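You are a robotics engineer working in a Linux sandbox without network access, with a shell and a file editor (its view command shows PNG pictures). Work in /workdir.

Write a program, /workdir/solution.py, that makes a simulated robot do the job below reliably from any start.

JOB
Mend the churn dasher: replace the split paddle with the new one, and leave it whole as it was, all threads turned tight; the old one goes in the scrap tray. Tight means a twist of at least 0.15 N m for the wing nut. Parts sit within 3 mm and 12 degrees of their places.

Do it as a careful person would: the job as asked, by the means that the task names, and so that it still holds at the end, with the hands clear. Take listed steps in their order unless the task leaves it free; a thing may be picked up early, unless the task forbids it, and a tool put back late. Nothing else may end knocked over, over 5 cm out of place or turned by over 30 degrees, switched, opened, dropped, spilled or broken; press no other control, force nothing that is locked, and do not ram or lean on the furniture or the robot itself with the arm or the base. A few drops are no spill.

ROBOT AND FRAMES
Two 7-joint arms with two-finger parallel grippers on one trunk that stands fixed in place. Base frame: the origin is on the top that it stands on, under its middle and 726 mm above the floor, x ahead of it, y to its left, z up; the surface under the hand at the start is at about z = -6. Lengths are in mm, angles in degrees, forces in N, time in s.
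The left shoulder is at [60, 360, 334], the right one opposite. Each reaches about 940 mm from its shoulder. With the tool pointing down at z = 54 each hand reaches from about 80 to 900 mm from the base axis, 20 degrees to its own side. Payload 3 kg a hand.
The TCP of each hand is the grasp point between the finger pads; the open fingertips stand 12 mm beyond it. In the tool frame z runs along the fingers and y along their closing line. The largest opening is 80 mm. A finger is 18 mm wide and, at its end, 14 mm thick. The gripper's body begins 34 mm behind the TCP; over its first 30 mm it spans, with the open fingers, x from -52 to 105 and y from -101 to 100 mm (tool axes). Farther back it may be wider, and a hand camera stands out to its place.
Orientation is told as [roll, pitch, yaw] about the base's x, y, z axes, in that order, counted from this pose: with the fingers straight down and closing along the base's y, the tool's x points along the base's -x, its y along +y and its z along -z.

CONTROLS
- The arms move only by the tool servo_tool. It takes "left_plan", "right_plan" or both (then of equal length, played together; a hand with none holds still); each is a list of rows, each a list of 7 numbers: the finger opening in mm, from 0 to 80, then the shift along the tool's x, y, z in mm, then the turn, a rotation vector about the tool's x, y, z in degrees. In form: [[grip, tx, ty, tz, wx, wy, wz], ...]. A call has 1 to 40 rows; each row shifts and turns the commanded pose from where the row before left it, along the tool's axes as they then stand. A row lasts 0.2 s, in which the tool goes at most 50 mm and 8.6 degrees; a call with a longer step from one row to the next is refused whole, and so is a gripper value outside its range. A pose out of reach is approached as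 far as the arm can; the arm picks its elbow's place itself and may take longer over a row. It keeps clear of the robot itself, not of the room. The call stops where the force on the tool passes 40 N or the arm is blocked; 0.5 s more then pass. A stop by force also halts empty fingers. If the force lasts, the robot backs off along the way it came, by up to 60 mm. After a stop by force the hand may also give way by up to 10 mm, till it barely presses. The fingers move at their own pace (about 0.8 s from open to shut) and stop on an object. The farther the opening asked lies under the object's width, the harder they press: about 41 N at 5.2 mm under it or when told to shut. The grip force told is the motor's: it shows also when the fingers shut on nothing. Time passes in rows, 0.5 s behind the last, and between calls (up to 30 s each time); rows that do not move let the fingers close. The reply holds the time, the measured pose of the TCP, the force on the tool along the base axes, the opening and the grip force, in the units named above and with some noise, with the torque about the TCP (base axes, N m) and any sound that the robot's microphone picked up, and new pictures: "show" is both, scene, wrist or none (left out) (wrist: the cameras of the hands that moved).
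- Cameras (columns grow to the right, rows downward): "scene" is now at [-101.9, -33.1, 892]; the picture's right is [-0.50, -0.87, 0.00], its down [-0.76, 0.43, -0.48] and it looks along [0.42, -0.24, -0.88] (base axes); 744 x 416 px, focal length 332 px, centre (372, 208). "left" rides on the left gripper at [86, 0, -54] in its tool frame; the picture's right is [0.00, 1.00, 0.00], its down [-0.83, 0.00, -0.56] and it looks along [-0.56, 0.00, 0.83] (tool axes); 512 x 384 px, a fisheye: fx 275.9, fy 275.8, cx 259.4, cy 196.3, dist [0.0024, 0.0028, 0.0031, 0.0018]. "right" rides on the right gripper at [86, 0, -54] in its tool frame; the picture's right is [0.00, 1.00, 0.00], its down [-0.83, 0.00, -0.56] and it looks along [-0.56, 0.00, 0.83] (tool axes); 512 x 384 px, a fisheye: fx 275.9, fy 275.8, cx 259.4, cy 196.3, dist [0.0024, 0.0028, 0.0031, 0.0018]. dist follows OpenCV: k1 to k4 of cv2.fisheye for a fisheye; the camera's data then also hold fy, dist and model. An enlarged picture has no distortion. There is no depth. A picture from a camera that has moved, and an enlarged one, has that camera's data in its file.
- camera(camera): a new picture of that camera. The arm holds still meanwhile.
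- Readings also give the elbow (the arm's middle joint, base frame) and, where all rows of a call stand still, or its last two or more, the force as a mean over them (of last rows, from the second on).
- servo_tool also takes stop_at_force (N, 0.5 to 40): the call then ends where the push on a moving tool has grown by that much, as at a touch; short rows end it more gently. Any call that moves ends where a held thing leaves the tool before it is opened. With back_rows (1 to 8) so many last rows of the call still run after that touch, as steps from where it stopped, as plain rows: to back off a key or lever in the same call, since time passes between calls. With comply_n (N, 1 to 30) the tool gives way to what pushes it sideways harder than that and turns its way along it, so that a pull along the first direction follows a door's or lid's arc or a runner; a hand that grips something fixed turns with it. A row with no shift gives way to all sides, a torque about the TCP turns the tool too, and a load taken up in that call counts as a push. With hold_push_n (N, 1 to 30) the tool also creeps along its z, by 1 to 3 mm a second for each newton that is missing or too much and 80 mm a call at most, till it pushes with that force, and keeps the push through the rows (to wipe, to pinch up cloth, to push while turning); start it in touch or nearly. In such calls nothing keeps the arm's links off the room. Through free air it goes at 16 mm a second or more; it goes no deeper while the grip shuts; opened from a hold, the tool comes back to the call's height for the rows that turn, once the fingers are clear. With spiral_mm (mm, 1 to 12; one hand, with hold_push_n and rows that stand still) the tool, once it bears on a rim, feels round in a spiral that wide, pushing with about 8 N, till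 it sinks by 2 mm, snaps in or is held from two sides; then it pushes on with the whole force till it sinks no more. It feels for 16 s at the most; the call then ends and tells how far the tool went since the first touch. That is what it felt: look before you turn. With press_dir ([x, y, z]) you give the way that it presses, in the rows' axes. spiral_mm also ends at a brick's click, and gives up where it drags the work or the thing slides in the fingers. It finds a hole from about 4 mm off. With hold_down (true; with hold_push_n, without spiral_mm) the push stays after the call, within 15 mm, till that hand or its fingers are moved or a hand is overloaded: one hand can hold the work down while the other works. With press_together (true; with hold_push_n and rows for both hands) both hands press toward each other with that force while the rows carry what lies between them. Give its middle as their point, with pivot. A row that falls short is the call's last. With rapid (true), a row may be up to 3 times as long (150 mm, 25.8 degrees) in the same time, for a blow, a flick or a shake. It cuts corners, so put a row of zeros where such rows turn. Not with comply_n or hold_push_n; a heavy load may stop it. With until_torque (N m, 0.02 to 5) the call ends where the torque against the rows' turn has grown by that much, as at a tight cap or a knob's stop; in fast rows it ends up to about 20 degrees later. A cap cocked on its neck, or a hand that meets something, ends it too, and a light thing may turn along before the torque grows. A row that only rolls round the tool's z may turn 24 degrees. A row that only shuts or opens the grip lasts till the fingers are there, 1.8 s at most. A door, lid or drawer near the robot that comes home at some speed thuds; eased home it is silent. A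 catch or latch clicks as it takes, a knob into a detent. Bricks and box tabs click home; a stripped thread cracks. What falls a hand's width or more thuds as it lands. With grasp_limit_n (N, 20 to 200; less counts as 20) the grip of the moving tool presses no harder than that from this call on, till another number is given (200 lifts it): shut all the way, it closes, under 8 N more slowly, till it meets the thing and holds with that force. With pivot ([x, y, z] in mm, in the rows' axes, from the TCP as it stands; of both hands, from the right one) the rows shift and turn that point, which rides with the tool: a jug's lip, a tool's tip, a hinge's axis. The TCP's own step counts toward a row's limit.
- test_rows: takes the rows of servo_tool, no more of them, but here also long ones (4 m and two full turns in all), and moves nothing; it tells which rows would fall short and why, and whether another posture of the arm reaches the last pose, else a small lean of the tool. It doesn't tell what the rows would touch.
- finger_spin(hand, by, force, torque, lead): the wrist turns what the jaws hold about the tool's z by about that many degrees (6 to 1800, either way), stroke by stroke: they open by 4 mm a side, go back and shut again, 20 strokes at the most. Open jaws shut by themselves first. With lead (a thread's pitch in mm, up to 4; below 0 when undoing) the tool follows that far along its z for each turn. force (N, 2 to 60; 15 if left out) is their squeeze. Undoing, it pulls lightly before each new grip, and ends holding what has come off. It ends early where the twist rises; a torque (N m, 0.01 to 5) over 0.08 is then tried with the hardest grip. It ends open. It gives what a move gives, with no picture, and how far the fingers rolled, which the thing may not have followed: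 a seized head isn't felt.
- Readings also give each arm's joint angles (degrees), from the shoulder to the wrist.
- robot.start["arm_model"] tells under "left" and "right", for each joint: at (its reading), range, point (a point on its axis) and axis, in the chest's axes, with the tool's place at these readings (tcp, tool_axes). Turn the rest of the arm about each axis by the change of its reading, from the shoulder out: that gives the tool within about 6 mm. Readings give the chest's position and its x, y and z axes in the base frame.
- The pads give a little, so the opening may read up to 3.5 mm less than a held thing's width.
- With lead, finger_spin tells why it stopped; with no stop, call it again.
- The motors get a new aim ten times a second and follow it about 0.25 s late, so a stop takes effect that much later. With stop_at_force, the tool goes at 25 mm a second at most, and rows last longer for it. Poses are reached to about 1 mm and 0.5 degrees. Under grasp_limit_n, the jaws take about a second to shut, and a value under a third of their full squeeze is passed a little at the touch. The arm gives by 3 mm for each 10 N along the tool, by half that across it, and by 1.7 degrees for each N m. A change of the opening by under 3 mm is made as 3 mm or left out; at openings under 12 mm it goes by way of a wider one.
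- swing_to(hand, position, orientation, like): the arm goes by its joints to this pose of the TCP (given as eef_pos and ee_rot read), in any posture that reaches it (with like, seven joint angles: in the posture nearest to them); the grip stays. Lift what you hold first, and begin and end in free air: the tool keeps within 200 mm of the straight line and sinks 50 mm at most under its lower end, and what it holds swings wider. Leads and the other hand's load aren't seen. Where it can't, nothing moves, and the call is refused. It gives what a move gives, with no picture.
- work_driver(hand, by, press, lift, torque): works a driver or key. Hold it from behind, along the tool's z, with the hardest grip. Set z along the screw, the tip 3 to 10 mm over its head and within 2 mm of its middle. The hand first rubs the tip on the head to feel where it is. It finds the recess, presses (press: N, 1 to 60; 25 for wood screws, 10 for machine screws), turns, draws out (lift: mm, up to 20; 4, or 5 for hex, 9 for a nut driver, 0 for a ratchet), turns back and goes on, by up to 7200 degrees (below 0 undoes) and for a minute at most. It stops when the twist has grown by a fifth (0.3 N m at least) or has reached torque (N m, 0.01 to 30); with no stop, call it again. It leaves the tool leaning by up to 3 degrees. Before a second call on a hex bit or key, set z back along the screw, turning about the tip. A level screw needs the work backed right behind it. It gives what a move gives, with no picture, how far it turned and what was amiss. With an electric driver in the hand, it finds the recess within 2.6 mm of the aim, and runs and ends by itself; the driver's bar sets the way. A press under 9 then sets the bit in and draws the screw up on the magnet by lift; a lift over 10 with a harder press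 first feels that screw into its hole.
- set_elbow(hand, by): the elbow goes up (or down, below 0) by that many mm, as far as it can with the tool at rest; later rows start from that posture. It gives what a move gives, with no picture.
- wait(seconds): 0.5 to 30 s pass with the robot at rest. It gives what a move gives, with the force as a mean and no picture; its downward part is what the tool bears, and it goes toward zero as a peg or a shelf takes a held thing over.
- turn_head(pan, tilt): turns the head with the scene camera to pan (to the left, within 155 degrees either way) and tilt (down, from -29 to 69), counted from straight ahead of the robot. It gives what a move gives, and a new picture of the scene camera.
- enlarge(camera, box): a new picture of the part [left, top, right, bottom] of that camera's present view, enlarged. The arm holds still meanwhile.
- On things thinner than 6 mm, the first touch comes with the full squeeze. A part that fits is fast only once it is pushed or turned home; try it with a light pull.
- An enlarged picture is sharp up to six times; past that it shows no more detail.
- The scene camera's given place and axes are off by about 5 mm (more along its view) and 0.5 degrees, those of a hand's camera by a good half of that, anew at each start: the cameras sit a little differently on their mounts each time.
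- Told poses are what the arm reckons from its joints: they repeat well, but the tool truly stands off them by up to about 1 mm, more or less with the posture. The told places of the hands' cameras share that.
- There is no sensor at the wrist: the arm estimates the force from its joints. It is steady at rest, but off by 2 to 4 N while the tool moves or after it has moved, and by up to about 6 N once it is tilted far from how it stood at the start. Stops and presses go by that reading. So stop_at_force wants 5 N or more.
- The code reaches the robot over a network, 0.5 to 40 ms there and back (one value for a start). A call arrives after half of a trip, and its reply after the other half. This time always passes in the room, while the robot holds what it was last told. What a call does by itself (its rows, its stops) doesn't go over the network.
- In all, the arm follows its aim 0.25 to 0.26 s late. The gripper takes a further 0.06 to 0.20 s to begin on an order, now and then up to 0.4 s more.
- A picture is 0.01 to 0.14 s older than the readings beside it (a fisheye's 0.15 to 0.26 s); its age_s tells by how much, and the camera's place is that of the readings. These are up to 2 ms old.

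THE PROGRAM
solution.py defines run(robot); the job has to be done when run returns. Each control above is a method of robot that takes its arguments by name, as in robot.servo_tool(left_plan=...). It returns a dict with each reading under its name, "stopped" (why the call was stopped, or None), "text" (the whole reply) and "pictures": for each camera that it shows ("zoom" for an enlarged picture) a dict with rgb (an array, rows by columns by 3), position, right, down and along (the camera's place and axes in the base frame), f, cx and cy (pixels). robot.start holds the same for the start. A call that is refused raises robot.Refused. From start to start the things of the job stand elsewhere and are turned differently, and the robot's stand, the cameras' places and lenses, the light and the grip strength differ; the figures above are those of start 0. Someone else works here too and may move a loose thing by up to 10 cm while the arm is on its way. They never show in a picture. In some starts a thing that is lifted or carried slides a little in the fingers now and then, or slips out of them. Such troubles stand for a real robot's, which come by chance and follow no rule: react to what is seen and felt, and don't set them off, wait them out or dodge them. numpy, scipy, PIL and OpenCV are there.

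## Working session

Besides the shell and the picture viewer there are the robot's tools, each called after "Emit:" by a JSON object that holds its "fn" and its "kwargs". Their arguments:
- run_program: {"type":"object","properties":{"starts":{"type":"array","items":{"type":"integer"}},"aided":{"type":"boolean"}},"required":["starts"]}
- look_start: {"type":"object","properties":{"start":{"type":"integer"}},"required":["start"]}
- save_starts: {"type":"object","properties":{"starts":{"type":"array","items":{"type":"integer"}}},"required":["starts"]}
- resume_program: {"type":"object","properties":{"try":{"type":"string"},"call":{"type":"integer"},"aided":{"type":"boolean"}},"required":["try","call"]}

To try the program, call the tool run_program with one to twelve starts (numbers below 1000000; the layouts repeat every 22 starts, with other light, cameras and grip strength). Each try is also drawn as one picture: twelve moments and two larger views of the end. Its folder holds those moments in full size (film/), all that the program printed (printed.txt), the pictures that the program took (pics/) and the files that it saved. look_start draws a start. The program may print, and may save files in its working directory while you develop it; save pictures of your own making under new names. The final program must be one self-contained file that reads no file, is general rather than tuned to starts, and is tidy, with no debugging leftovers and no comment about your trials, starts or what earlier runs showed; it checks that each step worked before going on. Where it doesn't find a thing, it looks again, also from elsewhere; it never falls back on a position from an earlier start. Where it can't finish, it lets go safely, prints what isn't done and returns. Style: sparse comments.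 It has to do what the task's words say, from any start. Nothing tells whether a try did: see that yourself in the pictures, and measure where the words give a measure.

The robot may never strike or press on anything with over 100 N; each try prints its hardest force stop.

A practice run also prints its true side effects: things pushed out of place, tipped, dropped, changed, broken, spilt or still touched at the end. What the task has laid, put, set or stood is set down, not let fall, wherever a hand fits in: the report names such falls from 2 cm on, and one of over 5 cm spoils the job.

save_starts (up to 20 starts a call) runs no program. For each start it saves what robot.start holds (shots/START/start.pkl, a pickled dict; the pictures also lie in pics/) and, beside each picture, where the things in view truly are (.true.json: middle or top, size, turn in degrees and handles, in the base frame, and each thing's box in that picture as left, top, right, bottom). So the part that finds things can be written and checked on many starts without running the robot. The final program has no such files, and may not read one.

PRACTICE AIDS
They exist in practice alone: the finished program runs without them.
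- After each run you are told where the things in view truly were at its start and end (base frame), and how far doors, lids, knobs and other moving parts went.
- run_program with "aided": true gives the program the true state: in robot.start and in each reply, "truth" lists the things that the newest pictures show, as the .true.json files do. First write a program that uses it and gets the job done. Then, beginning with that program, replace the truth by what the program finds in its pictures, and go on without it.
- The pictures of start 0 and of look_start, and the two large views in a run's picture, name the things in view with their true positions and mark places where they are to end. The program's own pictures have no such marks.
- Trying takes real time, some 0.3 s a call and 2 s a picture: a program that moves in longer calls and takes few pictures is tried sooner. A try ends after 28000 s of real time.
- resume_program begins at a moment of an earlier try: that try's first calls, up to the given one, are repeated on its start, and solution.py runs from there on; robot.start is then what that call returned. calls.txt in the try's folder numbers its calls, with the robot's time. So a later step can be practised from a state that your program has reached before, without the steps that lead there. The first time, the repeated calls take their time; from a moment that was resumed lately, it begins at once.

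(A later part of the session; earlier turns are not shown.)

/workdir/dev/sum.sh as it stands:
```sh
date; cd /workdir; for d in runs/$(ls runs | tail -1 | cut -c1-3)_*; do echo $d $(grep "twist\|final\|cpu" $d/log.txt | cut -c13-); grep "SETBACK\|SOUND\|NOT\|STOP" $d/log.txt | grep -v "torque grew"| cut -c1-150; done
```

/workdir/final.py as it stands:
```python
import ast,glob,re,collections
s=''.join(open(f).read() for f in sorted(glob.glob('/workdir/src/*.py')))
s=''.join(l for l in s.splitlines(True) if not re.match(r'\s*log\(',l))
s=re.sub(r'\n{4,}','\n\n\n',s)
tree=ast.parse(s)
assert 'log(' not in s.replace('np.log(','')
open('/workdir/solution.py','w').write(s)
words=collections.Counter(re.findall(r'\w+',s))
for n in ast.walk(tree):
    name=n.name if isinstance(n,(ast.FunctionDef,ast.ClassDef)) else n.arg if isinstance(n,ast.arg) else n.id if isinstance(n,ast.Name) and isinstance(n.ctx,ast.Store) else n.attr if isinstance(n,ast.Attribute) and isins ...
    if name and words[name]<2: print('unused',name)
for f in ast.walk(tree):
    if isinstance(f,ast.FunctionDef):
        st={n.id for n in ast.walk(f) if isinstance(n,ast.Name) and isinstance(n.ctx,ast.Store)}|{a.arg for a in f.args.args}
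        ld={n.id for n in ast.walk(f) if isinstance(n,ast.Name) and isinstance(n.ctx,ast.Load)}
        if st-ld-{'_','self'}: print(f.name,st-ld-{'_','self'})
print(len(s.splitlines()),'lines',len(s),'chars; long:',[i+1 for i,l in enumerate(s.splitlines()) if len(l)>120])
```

Emit:
{"fn": "run_program", "kwargs": {"starts": [2000,2001,2002,2003,2004,2005,2006,2007,2008,2009,2010,2011]}}

```text
start 2000: the program ran to its end; ended at 740 s after 465 calls; force stops 0; side effects: none; picture: runs/080_start2000/film.png
truly, at the start (base frame, mm): paddle middle [218.0, -118.0, 8.0], turned -70.0 degrees; spacer middle [258.0, 163.0, 113.0], turned -94.0 degrees; paddle middle [258.0, 163.0, 138.0], turned -4.0 degrees; brass collar middle [258.0, 163.0, 160.0], turned -94.0 degrees; wing nut middle [258.0, 163.0, 174.0], turned -94.0 degrees; split paddle middle [258.0, 163.0, 88.0], turned -94.0 degrees; dash scrap top [354.0, -336.0, -6.0], turned -63.0 degrees; leaflet middle [556.0, 38.0, 123.0], turned -81.0 degrees
truly, at the end (base frame, mm): paddle middle [258.0, 163.0, 88.0], turned -97.0 degrees; spacer middle [258.0, 163.0, 113.0], turned -46.0 degrees; paddle middle [259.0, 163.0, 138.0], turned -11.0 degrees; brass collar middle [259.0, 163.0, 160.0], turned -117.0 degrees; wing nut middle [258.0, 163.0, 174.0], turned 166.0 degrees; split paddle middle [353.0, -334.0, 12.0], turned -64.0 degrees; dash scrap top [354.0, -336.0, -6.0], turned -63.0 degrees
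The dasher is mended and the split paddle is in the scrap tray.

start 2001: the program ran to its end; ended at 680 s after 452 calls; force stops 0; side effects: none; picture: runs/080_start2001/film.png
truly, at the start (base frame, mm): paddle middle [107.0, 36.0, 10.0], turned -8.0 degrees; paddle middle [70.0, -153.0, 140.0], turned 178.0 degrees; brass collar middle [70.0, -153.0, 162.0], turned 88.0 degrees; wing nut middle [70.0, -153.0, 176.0], turned 88.0 degrees; split paddle middle [70.0, -153.0, 90.0], turned 88.0 degrees; dash scrap top [216.0, 279.0, -4.0], turned 85.0 degrees
truly, at the end (base frame, mm): paddle middle [71.0, -154.0, 90.0], turned 86.0 degrees; spacer middle [70.0, -153.0, 115.0], turned 91.0 degrees; paddle middle [70.0, -153.0, 140.0], turned 176.0 degrees; brass collar middle [70.0, -154.0, 162.0], turned 60.0 degrees; wing nut middle [70.0, -153.0, 176.0], turned -143.0 degrees; split paddle middle [215.0, 279.0, 14.0], turned -60.0 degrees; dash scrap top [215.0, 278.0, -4.0], turned 85.0 degrees
The dasher is mended and the split paddle is in the scrap tray.

start 2002: the program ran to its end; ended at 781 s after 513 calls; force stops 0; side effects: none; picture: runs/080_start2002/film.png
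truly, at the start (base frame, mm): paddle middle [309.0, -260.0, 12.0], turned -102.0 degrees; spacer middle [147.0, -93.0, 117.0], turned -40.0 degrees; paddle middle [147.0, -93.0, 142.0], turned 50.0 degrees; brass collar middle [147.0, -93.0, 164.0], turned -40.0 degrees; wing nut middle [147.0, -93.0, 178.0], turned -40.0 degrees; split paddle middle [147.0, -93.0, 92.0], turned -40.0 degrees; dash scrap top [531.0, -424.0, -2.0], turned -14.0 degrees; leaflet middle [522.0, -99.0, 127.0], turned -34.0 degrees
truly, at the end (base frame, mm): paddle middle [147.0, -93.0, 92.0], turned 138.0 degrees; spacer middle [147.0, -94.0, 117.0], turned -23.0 degrees; paddle middle [147.0, -93.0, 142.0], turned -134.0 degrees; brass collar middle [147.0, -93.0, 164.0], turned -44.0 degrees; wing nut middle [147.0, -93.0, 178.0], turned 74.0 degrees; split paddle middle [531.0, -425.0, 16.0], turned 166.0 degrees; dash scrap top [531.0, -424.0, -2.0], turned -14.0 degrees
Trying again: the left arm has no room to go on from here.
Trying again: the new paddle is not where it was.
The dasher is mended and the split paddle is in the scrap tray.

start 2003: the program ran to its end; ended at 734 s after 471 calls; force stops 0; side effects: none; picture: runs/080_start2003/film.png
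truly, at the start (base frame, mm): paddle middle [47.0, 131.0, 17.0], turned -125.0 degrees; spacer middle [328.0, 351.0, 121.0], turned -128.0 degrees; paddle middle [328.0, 351.0, 146.0], turned -38.0 degrees; brass collar middle [328.0, 351.0, 168.0], turned -128.0 degrees; wing nut middle [328.0, 351.0, 182.0], turned -128.0 degrees; split paddle middle [328.0, 351.0, 97.0], turned -128.0 degrees; dash scrap top [63.0, -138.0, 3.0], turned -122.0 degrees; leaflet middle [479.0, 60.0, 131.0], turned -108.0 degrees
truly, at the end (base frame, mm): paddle middle [328.0, 352.0, 97.0], turned 52.0 degrees; spacer middle [329.0, 352.0, 122.0], turned 163.0 degrees; paddle middle [328.0, 351.0, 147.0], turned 145.0 degrees; brass collar middle [329.0, 352.0, 169.0], turned -153.0 degrees; wing nut middle [328.0, 351.0, 182.0], turned -173.0 degrees; split paddle middle [55.0, -152.0, 21.0], turned -124.0 degrees; dash scrap top [63.0, -138.0, 3.0], turned -122.0 degrees
Trying again: the upper paddle is not where it was.
The dasher is mended and the split paddle is in the scrap tray.

start 2004: the program ran to its end; ended at 781 s after 510 calls; force stops 0; side effects: none; picture: runs/080_start2004/film.png
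truly, at the start (base frame, mm): paddle middle [246.0, -361.0, 16.0], turned 55.0 degrees; paddle middle [110.0, -88.0, 146.0], turned 51.0 degrees; brass collar middle [110.0, -88.0, 168.0], turned -39.0 degrees; wing nut middle [110.0, -88.0, 182.0], turned -39.0 degrees; split paddle middle [110.0, -88.0, 96.0], turned -39.0 degrees; dash scrap top [452.0, -523.0, 2.0], turned -14.0 degrees; scrap tray middle [452.0, -523.0, 16.0], turned -14.0 degrees; leaflet middle [536.0, -160.0, 131.0], turned -40.0 degrees
truly, at the end (base frame, mm): paddle middle [110.0, -89.0, 96.0], turned -41.0 degrees; spacer middle [109.0, -89.0, 121.0], turned -72.0 degrees; paddle middle [110.0, -89.0, 146.0], turned 47.0 degrees; brass collar middle [110.0, -88.0, 168.0], turned -21.0 degrees; wing nut middle [110.0, -88.0, 182.0], turned 178.0 degrees; split paddle middle [452.0, -523.0, 20.0], turned -14.0 degrees; dash scrap top [452.0, -523.0, 2.0], turned -14.0 degrees
The dasher is mended and the split paddle is in the scrap tray.

start 2005: the program ran to its end; ended at 645 s after 432 calls; force stops 0; side effects: none; picture: runs/080_start2005/film.png
truly, at the start (base frame, mm): paddle middle [265.0, -57.0, 17.0], turned 109.0 degrees; spacer middle [124.0, -107.0, 122.0], turned -41.0 degrees; paddle middle [124.0, -107.0, 146.0], turned 49.0 degrees; brass collar middle [124.0, -107.0, 168.0], turned -41.0 degrees; wing nut middle [124.0, -107.0, 182.0], turned -41.0 degrees; split paddle middle [124.0, -107.0, 97.0], turned -41.0 degrees; dash scrap top [543.0, -389.0, 3.0], turned -32.0 degrees; leaflet middle [569.0, -18.0, 131.0], turned -53.0 degrees
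truly, at the end (base frame, mm): paddle middle [124.0, -107.0, 97.0], turned 138.0 degrees; paddle middle [124.0, -107.0, 147.0], turned 52.0 degrees; brass collar middle [124.0, -107.0, 169.0], turned -41.0 degrees; wing nut middle [124.0, -107.0, 183.0], turned 161.0 degrees; split paddle middle [529.0, -380.0, 21.0], turned 147.0 degrees; dash scrap top [543.0, -389.0, 3.0], turned -32.0 degrees
Trying again: the left arm has no room to go on from here.
The dasher is mended and the split paddle is in the scrap tray.

start 2006: the program ran to its end; ended at 665 s after 437 calls; force stops 0; side effects: none; picture: runs/080_start2006/film.png
truly, at the start (base frame, mm): paddle middle [431.0, 257.0, 15.0], turned 119.0 degrees; spacer middle [424.0, 407.0, 120.0], turned -128.0 degrees; paddle middle [424.0, 407.0, 145.0], turned -38.0 degrees; brass collar middle [424.0, 407.0, 167.0], turned -128.0 degrees; wing nut middle [424.0, 407.0, 181.0], turned -128.0 degrees; split paddle middle [424.0, 407.0, 95.0], turned -128.0 degrees; dash scrap top [306.0, 147.0, 1.0], turned -100.0 degrees; leaflet middle [580.0, 82.0, 130.0], turned -114.0 degrees
truly, at the end (base frame, mm): paddle middle [423.0, 407.0, 95.0], turned -129.0 degrees; spacer middle [424.0, 407.0, 120.0], turned -102.0 degrees; paddle middle [424.0, 407.0, 145.0], turned -39.0 degrees; brass collar middle [424.0, 407.0, 167.0], turned -128.0 degrees; wing nut middle [424.0, 407.0, 181.0], turned -91.0 degrees; split paddle middle [306.0, 147.0, 19.0], turned 79.0 degrees; dash scrap top [306.0, 147.0, 1.0], turned -100.0 degrees
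The dasher is mended and the split paddle is in the scrap tray.

start 2007: the program ran to its end; ended at 660 s after 438 calls; force stops 0; side effects: none; picture: runs/080_start2007/film.png
truly, at the start (base frame, mm): paddle middle [182.0, -57.0, 11.0], turned -147.0 degrees; paddle middle [242.0, 121.0, 141.0], turned -4.0 degrees; wing nut middle [242.0, 121.0, 177.0], turned -94.0 degrees; split paddle middle [242.0, 121.0, 91.0], turned -94.0 degrees; dash scrap top [300.0, -348.0, -3.0], turned -110.0 degrees; leaflet middle [538.0, -223.0, 126.0], turned -102.0 degrees
truly, at the end (base frame, mm): paddle middle [242.0, 121.0, 91.0], turned -96.0 degrees; spacer middle [243.0, 121.0, 116.0], turned -98.0 degrees; paddle middle [242.0, 121.0, 141.0], turned -7.0 degrees; brass collar middle [243.0, 121.0, 163.0], turned -112.0 degrees; wing nut middle [242.0, 121.0, 177.0], turned 95.0 degrees; split paddle middle [301.0, -347.0, 15.0], turned -142.0 degrees; dash scrap top [300.0, -348.0, -3.0], turned -110.0 degrees
The dasher is mended and the split paddle is in the scrap tray.

start 2008: the program ran to its end; ended at 694 s after 474 calls; force stops 0; side effects: none; picture: runs/080_start2008/film.png
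truly, at the start (base frame, mm): paddle middle [203.0, -280.0, 16.0], turned -110.0 degrees; paddle middle [97.0, -97.0, 146.0], turned 45.0 degrees; brass collar middle [97.0, -97.0, 168.0], turned -45.0 degrees; wing nut middle [97.0, -97.0, 182.0], turned -45.0 degrees; split paddle middle [97.0, -97.0, 96.0], turned -45.0 degrees; dash scrap top [442.0, -383.0, 2.0], turned -28.0 degrees; leaflet middle [429.0, -21.0, 131.0], turned -31.0 degrees; scrap tray middle [442.0, -383.0, 16.0], turned -28.0 degrees
truly, at the end (base frame, mm): paddle middle [97.0, -97.0, 96.0], turned 134.0 degrees; spacer middle [97.0, -97.0, 121.0], turned -116.0 degrees; paddle middle [97.0, -97.0, 146.0], turned 44.0 degrees; brass collar middle [98.0, -97.0, 168.0], turned -74.0 degrees; wing nut middle [97.0, -97.0, 182.0], turned 36.0 degrees; split paddle middle [442.0, -383.0, 20.0], turned 153.0 degrees; dash scrap top [442.0, -383.0, 2.0], turned -28.0 degrees
Trying again: the wing nut missed the shaft.
The dasher is mended and the split paddle is in the scrap tray.

start 2009: the program ran to its end; ended at 712 s after 468 calls; force stops 0; side effects: none; picture: runs/080_start2009/film.png
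truly, at the start (base frame, mm): paddle middle [178.0, 185.0, 15.0], turned -130.0 degrees; spacer middle [275.0, 367.0, 119.0], turned -93.0 degrees; paddle middle [275.0, 367.0, 144.0], turned -3.0 degrees; brass collar middle [275.0, 367.0, 166.0], turned -93.0 degrees; wing nut middle [275.0, 367.0, 180.0], turned -93.0 degrees; split paddle middle [275.0, 367.0, 94.0], turned -93.0 degrees; dash scrap top [150.0, -114.0, 1.0], turned -80.0 degrees; leaflet middle [563.0, 97.0, 129.0], turned -85.0 degrees
truly, at the end (base frame, mm): paddle middle [275.0, 367.0, 95.0], turned -95.0 degrees; spacer middle [274.0, 367.0, 120.0], turned 166.0 degrees; paddle middle [275.0, 367.0, 144.0], turned -5.0 degrees; brass collar middle [275.0, 366.0, 166.0], turned 133.0 degrees; wing nut middle [275.0, 367.0, 180.0], turned 128.0 degrees; split paddle middle [151.0, -114.0, 19.0], turned 65.0 degrees; dash scrap top [151.0, -114.0, 1.0], turned -80.0 degrees
The dasher is mended and the split paddle is in the scrap tray.

start 2010: the program ran to its end; ended at 790 s after 502 calls; force stops 0; side effects: none; picture: runs/080_start2010/film.png
truly, at the start (base frame, mm): paddle middle [321.0, -140.0, 10.0], turned -66.0 degrees; spacer middle [106.0, -96.0, 114.0], turned -43.0 degrees; paddle middle [106.0, -96.0, 139.0], turned 47.0 degrees; brass collar middle [106.0, -96.0, 161.0], turned -43.0 degrees; wing nut middle [106.0, -96.0, 175.0], turned -43.0 degrees; split paddle middle [106.0, -96.0, 90.0], turned -43.0 degrees; dash scrap top [499.0, -526.0, -4.0], turned -31.0 degrees; leaflet middle [457.0, 3.0, 124.0], turned -30.0 degrees; scrap tray middle [499.0, -526.0, 9.0], turned -31.0 degrees
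truly, at the end (base frame, mm): paddle middle [106.0, -96.0, 90.0], turned -43.0 degrees; spacer middle [107.0, -96.0, 115.0], turned -75.0 degrees; paddle middle [106.0, -96.0, 140.0], turned 51.0 degrees; brass collar middle [106.0, -95.0, 162.0], turned -37.0 degrees; wing nut middle [106.0, -96.0, 175.0], turned -167.0 degrees; split paddle middle [499.0, -526.0, 14.0], turned -31.0 degrees; dash scrap top [499.0, -526.0, -4.0], turned -31.0 degrees
Trying again: the split paddle is not where it was.
The dasher is mended and the split paddle is in the scrap tray.

start 2011: the program ran to its end; ended at 647 s after 438 calls; force stops 0; side effects: none; picture: runs/080_start2011/film.png
truly, at the start (base frame, mm): paddle middle [173.0, 37.0, 16.0], turned 43.0 degrees; spacer middle [287.0, 274.0, 121.0], turned -97.0 degrees; paddle middle [287.0, 274.0, 146.0], turned -7.0 degrees; brass collar middle [287.0, 274.0, 168.0], turned -97.0 degrees; wing nut middle [287.0, 274.0, 182.0], turned -97.0 degrees; split paddle middle [287.0, 274.0, 96.0], turned -97.0 degrees; dash scrap top [116.0, -168.0, 2.0], turned -113.0 degrees; leaflet middle [560.0, -64.0, 130.0], turned -107.0 degrees
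truly, at the end (base frame, mm): paddle middle [288.0, 274.0, 96.0], turned -98.0 degrees; spacer middle [287.0, 274.0, 121.0], turned -109.0 degrees; paddle middle [287.0, 274.0, 146.0], turned -9.0 degrees; brass collar middle [287.0, 274.0, 167.0], turned 100.0 degrees; wing nut middle [287.0, 274.0, 181.0], turned 130.0 degrees; split paddle middle [116.0, -167.0, 20.0], turned 66.0 degrees; dash scrap top [116.0, -168.0, 2.0], turned -113.0 degrees
The dasher is mended and the split paddle is in the scrap tray.
```

```bash
cd /workdir && sh dev/sum.sh; grep -B14 -A14 "SETBACK" runs/080_start2010/log.txt | grep -v "truth\|swing" | cut -c1-150; grep "upper" runs/080_start2000/log.txt | cut -c1-150;  grep "shaft\|locate" runs/080_start2000/log.txt | cut -c1-150 | tail -12; cat dev/t57.py
```

```text
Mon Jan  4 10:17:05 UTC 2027
runs/080_start2000 twist 0.9 0.82 final rise 0.08 cpu 67.02
runs/080_start2001 twist 0.52 0.59 final rise 0.09 cpu 53.29
runs/080_start2002 twist 0.78 0.68 final rise -0.62 cpu 82.07
 339.2 #210 SETBACK the left arm has no room to go on from here
 428.9 #268 SETBACK the new paddle is not where it was
runs/080_start2003 twist 0.55 0.73 final rise -0.32 cpu 69.46
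 475.7 #292 SETBACK the upper paddle is not where it was
runs/080_start2004 twist 0.2 0.18 twist 0.55 0.59 final rise -0.22 cpu 81.82
runs/080_start2005 twist 0.64 0.55 final rise 0.21 cpu 52.9
 312.4 #195 SETBACK the left arm has no room to go on from here
runs/080_start2006 twist 0.28 0.3 final rise -0.44 cpu 64.24
runs/080_start2007 twist 0.62 0.49 final rise 0.3 cpu 68.8
runs/080_start2008 twist 0.42 0.51 final rise -1.33 cpu 52.35
 544.5 #378 SETBACK the wing nut missed the shaft
runs/080_start2009 twist 0.52 0.39 final rise 0.16 cpu 75.79
runs/080_start2010 twist 0.7 0.68 final rise -0.46 cpu 76.13
 376.6 #227 SETBACK the split paddle is not where it was
runs/080_start2011 twist 0.48 0.37 final rise 0.74 cpu 56.29
 355.4 #212 sight split paddle 0.72 [-1.39  1.71  0.12] 0.08
 355.4 #212 plan split paddle 6.47 right [27. -0. 28.] -0.91 [ 462.32 -517.08   -3.3 ]
 368.3 #220 calibrate right 0.8 [ 7.22  1.96 -1.33]
 375.8 #226 sight split paddle 0.28 [-2.16 -2.11  0.15] 0.6
 376.6 #227 SETBACK the split paddle is not where it was
 379.2 #231 spot split paddle right [ 352.53 -400.94   -7.53] [0. 0. 1.] 0.67
 395.3 #240 spot split paddle left [ 351.94 -401.26   -7.53] [0. 0. 1.] 0.61
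 395.3 #240 plan split paddle 7.38 right [27. -0. 28.] -0.91 [ 462.32 -517.08   -3.3 ]
 230.2 #130 plan upper paddle 6.32 right [-27.   0.  28.] -0.91 [ 386.12 -145.15   -9.26]
 254.8 #147 held upper paddle 0.95 [-0.57  0.58 -0.25] [ 0.   -0.21 -0.  ]
 265.5 #154 sight upper paddle 0.97 [-0.75 -0.53 -0.11] 0.16
 471.1 #290 plan upper paddle 4.92 right [-27.   0.  28.] -0.91 [256.86 163.61 120.04]
 481.2 #297 sight upper paddle 0.97 [ 0.25 -0.23 -0.2 ] -0.02
 484.7 #300 sight upper paddle 0.89 [-0.27  0.14 -0.22] 0.07
 498.2 #310 held upper paddle 0.93 [-0.23  0.38  0.05] [ 0.    0.18 -0.  ]
 515.4 #322 sight upper paddle 0.92 [ 0.3  -0.08 -0.36] 4.1
 272.3 #159 shaft 0.58 [259.85 164.52  -9.11] -93.79 2
 275.3 #162 shaft 0.6 [259.46 164.62  -9.06] -93.79 2
 324.8 #190 shaft 0.67 [258.09 162.77  -8.93] -99.78 2
 327.8 #193 shaft 0.68 [258.17 163.18  -8.93] -99.75 2
 396.3 #238 shaft 0.27 [258.29 160.21  -8.93] -93.36 2
 452.9 #277 shaft 0.58 [256.81 163.63 -10.09] -94.01 2
 497.0 #308 shaft 0.48 [258.8  161.69  -9.56] -94.4 2
 536.6 #339 shaft 0.61 [257.99 162.48  -9.69] -93.85 2
 575.8 #370 shaft 0.6 [257.99 162.67 -10.16] -93.66 3
 592.4 #384 shaft 0.39 [258.42 162.87  -9.53] -95.46 3
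 596.2 #387 shaft 0.55 [258.62 162.85  -9.27] -92.71 3
 735.1 #463 shaft 0.35 [257.84 163.12 -10.18] -93.84 3
import re,glob,sys
def w(a): return (a+90)%180-90
for b in sys.argv[1:]:
  for d in sorted(glob.glob(f'/workdir/runs/{b}_*')):
    L=open(d+'/log.txt').read().splitlines()
    first=next((l for l in L if 'truth' in l and 'split' in l),None)
    if not first: continue
    y0=float(re.search(r'split p \[.*?\] (\S+);',first)[1])
    idx=[i for i,l in enumerate(L) if 'plan upper' in l]
    if not idx: continue
    out=[];last=None
    for l in L[idx[-1]:]:
        x=l.split()
        if 'truth' in l:
            ps={int(eval(p)[2]>120):w(float(y)-y0-90*(eval(p)[2]>120)) for p,y in re.findall(r'[;h] paddle (\[.*?\]) (\S+?);',l.replace(';',';;')) if eval(p)[2]>70 and eval(p)[2]<160}
            if len(ps)==2 and ps!=last: last=ps; out.append('(%d,%d)'%(ps[0],ps[1]))
        elif x[2]=='twist': out.append('tw'+x[4])
        elif x[2]=='stop': out.append('st'+x[3])
        elif x[2]=='wound': out.append('W')
    print(d[-9:],*out)
```

```bash
cd /workdir && python3 final.py && grep -n "#\|print(\|open(\|truth\|pickle" solution.py | cut -c1-170; sed -n 80,200p solution.py; md5sum solution.py
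```

```text
unused run
1835 lines 89078 chars; long: []
14:REST = (24, -15, 0, 50, 0, 110, 0)  # joint angles that lift an arm out of the head camera's way
15:TIP = 182.5  # height of the shaft's tip over the table
19:DRAG = 4  # degrees that the nut takes the upper paddle along as it comes tight
83:# Balls that cover each link of the right arm, the tool last: x, y, z, radius. The left arm is its mirror image.
98:SPARE = np.array([13, 10, 14, 13, 11, 8, 7])  # nearer to a joint's limit than this, a swing may end in another posture
648:# T is the tool's pose in the part's frame once it holds it, and take the pose in which it closes on it.
649:# Only a neat grasp serves at the shaft.
847:STEEP = 52  # with the upper arm leaning more than this, a swing keeps less well to its way
848:SWEEP = np.array([3, 3, 3, 2, 2, 1, 1])  # how much room a turn of each joint takes
1454:        print(f"Trying again: {setback}.")
1832:        print(f"Stopped: {trouble}. Not done: {', '.join(mender.left_to_do())}.")
1834:        print("The dasher is mended and the split paddle is in the scrap tray.")
    return turn(Z, yaw + 180) @ turn(Y, lean) @ DOWN


# Balls that cover each link of the right arm, the tool last: x, y, z, radius. The left arm is its mirror image.
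LINK_BALLS = [
    [(0, -75, 0, 58), (0, -25, 0, 62), (0, -35, -65, 60), (0, 0, -130, 62), (0, 0, -180, 62)],
    [(0, 0, 25, 62), (0, 0, 75, 58), (0, -68, 43, 60), (0, -130, 0, 62), (0, -180, 0, 60)],
    [(0, 0, -100, 60), (25, 10, -55, 62), (82, 60, 0, 55), (82, 20, 0, 56)],
    [(0, 0, 20, 56), (0, 0, 60, 55), (-50, 45, 15, 62), (-82, 95, 0, 60)],
    [(0, 0, -235, 60), (0, 25, -190, 56), (0, 58, -192, 32), (0, 68, -145, 40), (0, 86, -100, 36), (0, 90, -55, 42),
     (0, 78, 0, 56), (0, 45, 0, 55)],
    [(0, 0, 5, 52), (45, 5, 0, 55), (88, 35, 0, 52), (88, -15, 0, 52)],
    [(0, 0, -135, 50), (0, -65, -125, 30), (0, -92, -108, 14)]
    + [(0, y, -76, r) for y, r in ((-78, 26), (-42, 29), (0, 34), (42, 29), (78, 26))]
    + [(0, y, -51, 21) for y in range(-84, 85, 24)]
    + [(-34, 0, -63, 23), (92, 0, -63, 20), (68, 0, -76, 12), (46, 0, -86, 12)],
]
LINKS = [(0, 0, 0), (0, 0, -90), (0, 316, 90), (82.5, 0, 90), (-82.5, 384, -90), (0, 0, 90), (88, 0, 90)]
SPARE = np.array([13, 10, 14, 13, 11, 8, 7])  # nearer to a joint's limit than this, a swing may end in another posture


def angle_about(axis, a, b):
    return np.degrees(np.arctan2((np.cross(a, b) * axis).sum(-1), (a * b).sum(-1)))


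class Kinematics:
    """Forward and closed-form inverse kinematics of one arm, in the joint angles that it reports."""

    def __init__(self, start, hand):
        model = start["arm_model"][hand]
        self.low, self.high = np.array(model["range"]).T
        self.shoulder = np.add(start["chest position"], model["point"][0])
        side = np.sign(model["axis"][0][2])
        self.sign = np.array([side, 1, side, -1, side, -1, side])
        self.offset = np.array([0, 0, 0, 0, 0, 180, 0])
        self.covers = [np.multiply(balls, (1, 1, side, 1) if link % 2 else (1, side, 1, 1))
                       for link, balls in enumerate(LINK_BALLS)]

    def frames(self, q):
        angles = np.radians(np.atleast_2d(q) * self.sign + self.offset)
        T, out = frame(self.shoulder), []
        for (a, d, twist), angle in zip(LINKS, angles.T):
            c, s = np.cos(angle), np.sin(angle)
            ct, st = np.cos(np.radians(twist)), np.sin(np.radians(twist))
            step = np.zeros((len(angle), 4, 4))
            step[:, :3, 0] = np.c_[c, s * ct, s * st]
            step[:, :3, 1] = np.c_[-s, c * ct, c * st]
            step[:, :3, 2] = 0, -st, ct
            step[:, :, 3] = a, -d * st, d * ct, 1
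            T = T @ step
            out.append(T)
        out[-1] = T @ frame((0, 0, 207), np.diag([-1, -1, 1]))
        return out

    def postures(self, T):
        """An even sample of all the joint sets that give the tool pose T."""
        grid = np.meshgrid(np.arange(self.low[6], self.high[6], 0.5), (1, -1), (1, -1))
        q7, wrist_flip, shoulder_flip = (g.reshape(-1, 1) for g in grid)
        a7 = np.radians(q7 * self.sign[6])
        z7 = T[:3, 2]
        x6 = -np.cos(a7) * T[:3, 0] + np.sin(a7) * T[:3, 1]
        z6 = np.cross(z7, x6)
        reach = T[:3, 3] - 207 * z7 - 88 * x6 - self.shoulder
        span = norm(reach)[:, None]
        u = reach / span
        upper, fore = np.hypot(316, 82.5), np.hypot(384, 82.5)
        with np.errstate(invalid="ignore", divide="ignore"):
            at_wrist = np.arccos((span**2 + fore**2 - upper**2) / (2 * span * fore)) + np.arctan2(82.5, 384)
            at_shoulder = np.arccos((span**2 + upper**2 - fore**2) / (2 * span * upper)) + np.arctan2(82.5, 316)
            flat = u - z6 * (u * z6).sum(1, keepdims=True)
            swing = wrist_flip * np.arccos(np.cos(at_wrist) / norm(flat)[:, None])
        z5 = np.cos(swing) * unit(flat) + np.sin(swing) * np.cross(z6, unit(flat))
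        out = unit(u * np.cos(at_wrist) - z5)
        z3 = u * np.cos(at_shoulder) + out * np.sin(at_shoulder)
        z4 = np.cross(u, out)
        z2 = shoulder_flip * unit(np.cross(Z, z3))
        angles = np.c_[angle_about(Z, Y, z2), angle_about(z2, Z, z3), angle_about(z3, z2, -z4),
                       angle_about(z4, z3, z5), angle_about(z5, z4, z6), angle_about(z6, -z5, z7), np.degrees(a7)]
        middle = (self.low + self.high) / 2
        q = middle + wrap((angles - self.offset) * self.sign - middle)
        q = q[self.slack(q) > 5]
        return q[np.unique(np.round(q / (35, 5, 35, 15, 20, 20, 20)), axis=0, return_index=True)[1]]

    def slack(self, q):
        return np.minimum(q - self.low, self.high - q).min(-1)

    def easy(self, q):
        return ((q > self.low + SPARE) & (q < self.high - SPARE)).all(-1)

    def follow(self, q, T):
        """Moves each posture in q to the nearby pose T by the least joint motion; also tells the miss."""
        q = np.array(q, float, ndmin=2)
        for _ in range(8):
            F = np.stack(self.frames(q), 1)
            tool = F[:, -1]
            twist = Rotation.from_matrix(T[:3, :3] @ tool[:, :3, :3].transpose(0, 2, 1)).as_rotvec()
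            error = np.c_[(T[:3, 3] - tool[:, :3, 3]) / 300, twist]
            if np.abs(error).max() < 2e-3:
                break
            axes = F[:, :, :3, 2] * self.sign[:, None]
            J = np.concatenate([np.cross(axes, tool[:, None, :3, 3] - F[:, :, :3, 3]) / 300, axes], 2)
            for _ in range(2):
                step = (J @ np.linalg.solve(J.transpose(0, 2, 1) @ J + 1e-3 * np.eye(6), error[..., None]))[..., 0]
                J[np.where(step > 0, q >= self.high, q <= self.low)] = 0
            step /= np.maximum(1, np.abs(step).max(1, keepdims=True) / 0.4)
            q = np.clip(q + np.degrees(step), self.low, self.high)
        return q, 300 * np.abs(error).max(1)

    def balls(self, q, extra=()):
        """Centres (postures x balls x 3), radii and link numbers; extra balls ride on the tool."""
        centres, radii, links = [], [], []
        for link, (F, balls) in enumerate(zip(self.frames(q), self.covers)):
            balls = np.array([*balls, *extra]) if link == 6 else balls
            centres.append(balls[:, :3] @ F[:, :3, :3].transpose(0, 2, 1) + F[:, None, :3, 3])
            radii.append(balls[:, 3])
            links += [link] * len(balls)
        return np.concatenate(centres, 1), np.concatenate(radii), np.array(links)


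def block(x, y, z, T=np.eye(4), rounding=0.0):
    """A box given by its three ranges in the frame T; rounding rounds its upright edges."""
8e727e9a41a6e4aaa10401d9b9734a00  solution.py
```

Emit:
{"fn": "run_program", "kwargs": {"starts": [2012,2013,2014,2015,2016,2017,2018,2019,2020,2021,2022,2023]}}

```text
start 2012: the program ran to its end; ended at 748 s after 469 calls; force stops 0; side effects: none; picture: runs/081_start2012/film.png
truly, at the start (base frame, mm): paddle middle [447.0, 255.0, 9.0], turned 113.0 degrees; spacer middle [388.0, 403.0, 114.0], turned -133.0 degrees; paddle middle [388.0, 403.0, 138.0], turned -43.0 degrees; brass collar middle [388.0, 403.0, 160.0], turned -133.0 degrees; wing nut middle [388.0, 403.0, 174.0], turned -133.0 degrees; split paddle middle [388.0, 403.0, 89.0], turned -133.0 degrees; dash scrap top [208.0, 182.0, -5.0], turned -112.0 degrees; leaflet middle [523.0, -9.0, 123.0], turned -122.0 degrees
truly, at the end (base frame, mm): paddle middle [389.0, 403.0, 89.0], turned 45.0 degrees; spacer middle [388.0, 403.0, 114.0], turned -129.0 degrees; paddle middle [388.0, 403.0, 139.0], turned -44.0 degrees; brass collar middle [389.0, 403.0, 160.0], turned -170.0 degrees; wing nut middle [388.0, 403.0, 174.0], turned -15.0 degrees; split paddle middle [209.0, 182.0, 13.0], turned -112.0 degrees; dash scrap top [208.0, 182.0, -5.0], turned -112.0 degrees
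The dasher is mended and the split paddle is in the scrap tray.

start 2013: the program ran to its end; ended at 707 s after 459 calls; force stops 0; side effects: none; picture: runs/081_start2013/film.png
truly, at the start (base frame, mm): paddle middle [91.0, 45.0, 16.0], turned -80.0 degrees; spacer middle [216.0, 132.0, 121.0], turned -88.0 degrees; paddle middle [216.0, 132.0, 146.0], turned 2.0 degrees; brass collar middle [216.0, 132.0, 168.0], turned -88.0 degrees; wing nut middle [216.0, 132.0, 182.0], turned -88.0 degrees; split paddle middle [216.0, 132.0, 96.0], turned -88.0 degrees; dash scrap top [369.0, -310.0, 2.0], turned -97.0 degrees; leaflet middle [602.0, -92.0, 131.0], turned -92.0 degrees
truly, at the end (base frame, mm): paddle middle [216.0, 132.0, 96.0], turned -89.0 degrees; spacer middle [216.0, 133.0, 121.0], turned -121.0 degrees; paddle middle [216.0, 132.0, 146.0], turned 0.0 degrees; brass collar middle [216.0, 132.0, 168.0], turned -88.0 degrees; wing nut middle [216.0, 132.0, 182.0], turned 116.0 degrees; split paddle middle [369.0, -310.0, 20.0], turned -96.0 degrees; dash scrap top [369.0, -310.0, 2.0], turned -97.0 degrees
Trying again: the fingers missed the new paddle.
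The dasher is mended and the split paddle is in the scrap tray.

start 2014: the program ran to its end; ended at 666 s after 446 calls; force stops 0; side effects: none; picture: runs/081_start2014/film.png
truly, at the start (base frame, mm): paddle middle [336.0, 155.0, 12.0], turned 98.0 degrees; spacer middle [225.0, 198.0, 117.0], turned -96.0 degrees; paddle middle [225.0, 198.0, 142.0], turned -6.0 degrees; brass collar middle [225.0, 198.0, 164.0], turned -96.0 degrees; wing nut middle [225.0, 198.0, 178.0], turned -96.0 degrees; split paddle middle [225.0, 198.0, 92.0], turned -96.0 degrees; dash scrap top [172.0, -199.0, -2.0], turned -82.0 degrees
truly, at the end (base frame, mm): paddle middle [225.0, 198.0, 92.0], turned 84.0 degrees; spacer middle [225.0, 199.0, 117.0], turned -96.0 degrees; paddle middle [225.0, 198.0, 142.0], turned -2.0 degrees; brass collar middle [225.0, 199.0, 164.0], turned -57.0 degrees; wing nut middle [225.0, 198.0, 178.0], turned -157.0 degrees; split paddle middle [170.0, -181.0, 16.0], turned 98.0 degrees; dash scrap top [172.0, -199.0, -2.0], turned -82.0 degrees
Trying again: the wing nut did not catch the thread.
The dasher is mended and the split paddle is in the scrap tray.

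start 2015: the program ran to its end; ended at 685 s after 432 calls; force stops 0; side effects: none; picture: runs/081_start2015/film.png
truly, at the start (base frame, mm): paddle middle [165.0, -151.0, 17.0], turned -105.0 degrees; paddle middle [217.0, 105.0, 146.0], turned -4.0 degrees; brass collar middle [217.0, 105.0, 168.0], turned -94.0 degrees; wing nut middle [217.0, 105.0, 182.0], turned -94.0 degrees; split paddle middle [217.0, 105.0, 97.0], turned -94.0 degrees; dash scrap top [307.0, -303.0, 3.0], turned -62.0 degrees; leaflet middle [576.0, -124.0, 131.0], turned -80.0 degrees
truly, at the end (base frame, mm): paddle middle [218.0, 105.0, 97.0], turned -95.0 degrees; spacer middle [217.0, 105.0, 122.0], turned -75.0 degrees; paddle middle [217.0, 105.0, 146.0], turned -5.0 degrees; brass collar middle [218.0, 105.0, 168.0], turned -64.0 degrees; wing nut middle [217.0, 105.0, 182.0], turned 102.0 degrees; split paddle middle [307.0, -303.0, 21.0], turned 152.0 degrees; dash scrap top [308.0, -303.0, 3.0], turned -61.0 degrees
The dasher is mended and the split paddle is in the scrap tray.

start 2016: the program ran to its end; ended at 714 s after 468 calls; force stops 0; side effects: none; picture: runs/081_start2016/film.png
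truly, at the start (base frame, mm): paddle middle [243.0, 283.0, 11.0], turned -131.0 degrees; spacer middle [390.0, 406.0, 116.0], turned -132.0 degrees; paddle middle [390.0, 406.0, 141.0], turned -42.0 degrees; brass collar middle [390.0, 406.0, 163.0], turned -132.0 degrees; wing nut middle [390.0, 406.0, 177.0], turned -132.0 degrees; split paddle middle [390.0, 406.0, 91.0], turned -132.0 degrees; dash scrap top [116.0, 102.0, -3.0], turned -133.0 degrees; leaflet middle [465.0, 112.0, 126.0], turned -129.0 degrees
truly, at the end (base frame, mm): paddle middle [390.0, 407.0, 91.0], turned 48.0 degrees; spacer middle [390.0, 406.0, 116.0], turned -142.0 degrees; paddle middle [390.0, 406.0, 141.0], turned -39.0 degrees; brass collar middle [390.0, 406.0, 163.0], turned -132.0 degrees; wing nut middle [390.0, 406.0, 177.0], turned 60.0 degrees; split paddle middle [116.0, 102.0, 15.0], turned 47.0 degrees; dash scrap top [116.0, 102.0, -3.0], turned -133.0 degrees
The dasher is mended and the split paddle is in the scrap tray.

start 2017: the program ran to its end; ended at 687 s after 440 calls; force stops 0; side effects: none; picture: runs/081_start2017/film.png
truly, at the start (base frame, mm): paddle middle [271.0, -135.0, 13.0], turned 110.0 degrees; spacer middle [123.0, -79.0, 118.0], turned -38.0 degrees; paddle middle [123.0, -79.0, 143.0], turned 52.0 degrees; brass collar middle [123.0, -79.0, 165.0], turned -38.0 degrees; wing nut middle [123.0, -79.0, 179.0], turned -38.0 degrees; split paddle middle [123.0, -79.0, 93.0], turned -38.0 degrees; dash scrap top [514.0, -271.0, -1.0], turned -38.0 degrees; leaflet middle [566.0, -16.0, 128.0], turned -50.0 degrees
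truly, at the end (base frame, mm): paddle middle [123.0, -78.0, 93.0], turned 139.0 degrees; spacer middle [123.0, -79.0, 118.0], turned -44.0 degrees; paddle middle [123.0, -79.0, 143.0], turned 46.0 degrees; brass collar middle [123.0, -79.0, 165.0], turned -41.0 degrees; wing nut middle [123.0, -79.0, 178.0], turned 48.0 degrees; split paddle middle [515.0, -272.0, 17.0], turned 143.0 degrees; dash scrap top [514.0, -271.0, -1.0], turned -38.0 degrees
The dasher is mended and the split paddle is in the scrap tray.

start 2018: the program ran to its end; ended at 747 s after 478 calls; force stops 0; side effects: none; picture: runs/081_start2018/film.png
truly, at the start (base frame, mm): paddle middle [152.0, -28.0, 17.0], turned 108.0 degrees; paddle middle [228.0, 152.0, 147.0], turned 3.0 degrees; brass collar middle [228.0, 152.0, 169.0], turned -87.0 degrees; wing nut middle [228.0, 152.0, 183.0], turned -87.0 degrees; split paddle middle [228.0, 152.0, 97.0], turned -87.0 degrees; dash scrap top [252.0, -398.0, 3.0], turned -117.0 degrees; leaflet middle [566.0, 59.0, 132.0], turned -74.0 degrees
truly, at the end (base frame, mm): paddle middle [228.0, 152.0, 97.0], turned 93.0 degrees; spacer middle [229.0, 152.0, 122.0], turned -93.0 degrees; paddle middle [228.0, 152.0, 147.0], turned 6.0 degrees; brass collar middle [228.0, 152.0, 169.0], turned -94.0 degrees; wing nut middle [228.0, 152.0, 183.0], turned -149.0 degrees; split paddle middle [261.0, -381.0, 21.0], turned 65.0 degrees; dash scrap top [252.0, -398.0, 3.0], turned -117.0 degrees
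Trying again: the upper paddle is not where it was.
The dasher is mended and the split paddle is in the scrap tray.

start 2019: the program ran to its end; ended at 677 s after 442 calls; force stops 0; side effects: none; picture: runs/081_start2019/film.png
truly, at the start (base frame, mm): paddle middle [285.0, -162.0, 13.0], turned 124.0 degrees; spacer middle [124.0, -99.0, 118.0], turned -39.0 degrees; paddle middle [124.0, -99.0, 143.0], turned 51.0 degrees; brass collar middle [124.0, -99.0, 165.0], turned -39.0 degrees; wing nut middle [124.0, -99.0, 179.0], turned -39.0 degrees; split paddle middle [124.0, -99.0, 93.0], turned -39.0 degrees; dash scrap top [547.0, -372.0, -1.0], turned -53.0 degrees; leaflet middle [552.0, 10.0, 128.0], turned -39.0 degrees; scrap tray middle [547.0, -372.0, 13.0], turned -53.0 degrees
truly, at the end (base frame, mm): paddle middle [124.0, -99.0, 93.0], turned 138.0 degrees; spacer middle [125.0, -99.0, 118.0], turned -44.0 degrees; paddle middle [124.0, -99.0, 143.0], turned 46.0 degrees; brass collar middle [125.0, -99.0, 165.0], turned -51.0 degrees; wing nut middle [124.0, -99.0, 179.0], turned 50.0 degrees; split paddle middle [547.0, -373.0, 17.0], turned 127.0 degrees; dash scrap top [547.0, -372.0, -1.0], turned -53.0 degrees
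The dasher is mended and the split paddle is in the scrap tray.

start 2020: the program ran to its end; ended at 676 s after 448 calls; force stops 0; side effects: none; picture: runs/081_start2020/film.png
truly, at the start (base frame, mm): paddle middle [329.0, -366.0, 11.0], turned 109.0 degrees; paddle middle [115.0, -87.0, 141.0], turned 50.0 degrees; brass collar middle [115.0, -87.0, 163.0], turned -40.0 degrees; wing nut middle [115.0, -87.0, 177.0], turned -40.0 degrees; split paddle middle [115.0, -87.0, 91.0], turned -40.0 degrees; dash scrap top [526.0, -427.0, -3.0], turned -47.0 degrees; leaflet middle [517.0, -64.0, 126.0], turned -58.0 degrees; scrap tray middle [526.0, -427.0, 11.0], turned -47.0 degrees
truly, at the end (base frame, mm): paddle middle [115.0, -87.0, 91.0], turned -42.0 degrees; spacer middle [115.0, -88.0, 116.0], turned -69.0 degrees; paddle middle [115.0, -88.0, 141.0], turned 47.0 degrees; brass collar middle [115.0, -88.0, 163.0], turned -50.0 degrees; wing nut middle [115.0, -87.0, 177.0], turned 90.0 degrees; split paddle middle [513.0, -415.0, 15.0], turned 133.0 degrees; dash scrap top [526.0, -427.0, -3.0], turned -47.0 degrees
The dasher is mended and the split paddle is in the scrap tray.

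start 2021: the program ran to its end; ended at 703 s after 450 calls; force stops 0; side effects: none; picture: runs/081_start2021/film.png
truly, at the start (base frame, mm): paddle middle [84.0, -81.0, 8.0], turned 107.0 degrees; spacer middle [267.0, 168.0, 113.0], turned -93.0 degrees; paddle middle [267.0, 168.0, 138.0], turned -3.0 degrees; brass collar middle [267.0, 168.0, 160.0], turned -93.0 degrees; wing nut middle [267.0, 168.0, 174.0], turned -93.0 degrees; split paddle middle [267.0, 168.0, 88.0], turned -93.0 degrees; dash scrap top [260.0, -420.0, -6.0], turned -128.0 degrees; leaflet middle [597.0, 29.0, 123.0], turned -96.0 degrees
truly, at the end (base frame, mm): paddle middle [266.0, 168.0, 88.0], turned 87.0 degrees; spacer middle [267.0, 167.0, 113.0], turned -93.0 degrees; paddle middle [267.0, 168.0, 138.0], turned 1.0 degrees; brass collar middle [267.0, 168.0, 160.0], turned -102.0 degrees; wing nut middle [267.0, 168.0, 174.0], turned -155.0 degrees; split paddle middle [271.0, -407.0, 12.0], turned 54.0 degrees; dash scrap top [260.0, -420.0, -6.0], turned -128.0 degrees
The dasher is mended and the split paddle is in the scrap tray.

start 2022: the program ran to its end; ended at 675 s after 431 calls; force stops 0; side effects: none; picture: runs/081_start2022/film.png
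truly, at the start (base frame, mm): paddle middle [218.0, -118.0, 15.0], turned -70.0 degrees; spacer middle [258.0, 163.0, 120.0], turned -94.0 degrees; paddle middle [258.0, 163.0, 145.0], turned -4.0 degrees; wing nut middle [258.0, 163.0, 181.0], turned -94.0 degrees; split paddle middle [258.0, 163.0, 95.0], turned -94.0 degrees; dash scrap top [354.0, -335.0, 1.0], turned -63.0 degrees; leaflet middle [556.0, 38.0, 130.0], turned -81.0 degrees
truly, at the end (base frame, mm): paddle middle [258.0, 163.0, 95.0], turned -93.0 degrees; spacer middle [259.0, 164.0, 120.0], turned -92.0 degrees; paddle middle [258.0, 163.0, 145.0], turned 0.0 degrees; brass collar middle [259.0, 163.0, 167.0], turned -85.0 degrees; wing nut middle [258.0, 163.0, 181.0], turned -170.0 degrees; split paddle middle [362.0, -351.0, 19.0], turned -63.0 degrees; dash scrap top [354.0, -335.0, 1.0], turned -63.0 degrees
The dasher is mended and the split paddle is in the scrap tray.

start 2023: the program ran to its end; ended at 714 s after 465 calls; force stops 0; side effects: none; picture: runs/081_start2023/film.png
truly, at the start (base frame, mm): paddle middle [107.0, 36.0, 11.0], turned -8.0 degrees; spacer middle [70.0, -153.0, 115.0], turned 88.0 degrees; paddle middle [70.0, -153.0, 140.0], turned 178.0 degrees; brass collar middle [70.0, -153.0, 162.0], turned 88.0 degrees; wing nut middle [70.0, -153.0, 176.0], turned 88.0 degrees; split paddle middle [70.0, -153.0, 91.0], turned 88.0 degrees; dash scrap top [216.0, 279.0, -3.0], turned 85.0 degrees
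truly, at the end (base frame, mm): paddle middle [70.0, -153.0, 91.0], turned 86.0 degrees; spacer middle [71.0, -153.0, 116.0], turned 84.0 degrees; paddle middle [71.0, -153.0, 140.0], turned 175.0 degrees; brass collar middle [70.0, -154.0, 162.0], turned 57.0 degrees; wing nut middle [70.0, -153.0, 176.0], turned -135.0 degrees; split paddle middle [215.0, 278.0, 15.0], turned -61.0 degrees; dash scrap top [216.0, 279.0, -3.0], turned 85.0 degrees
The dasher is mended and the split paddle is in the scrap tray.
```

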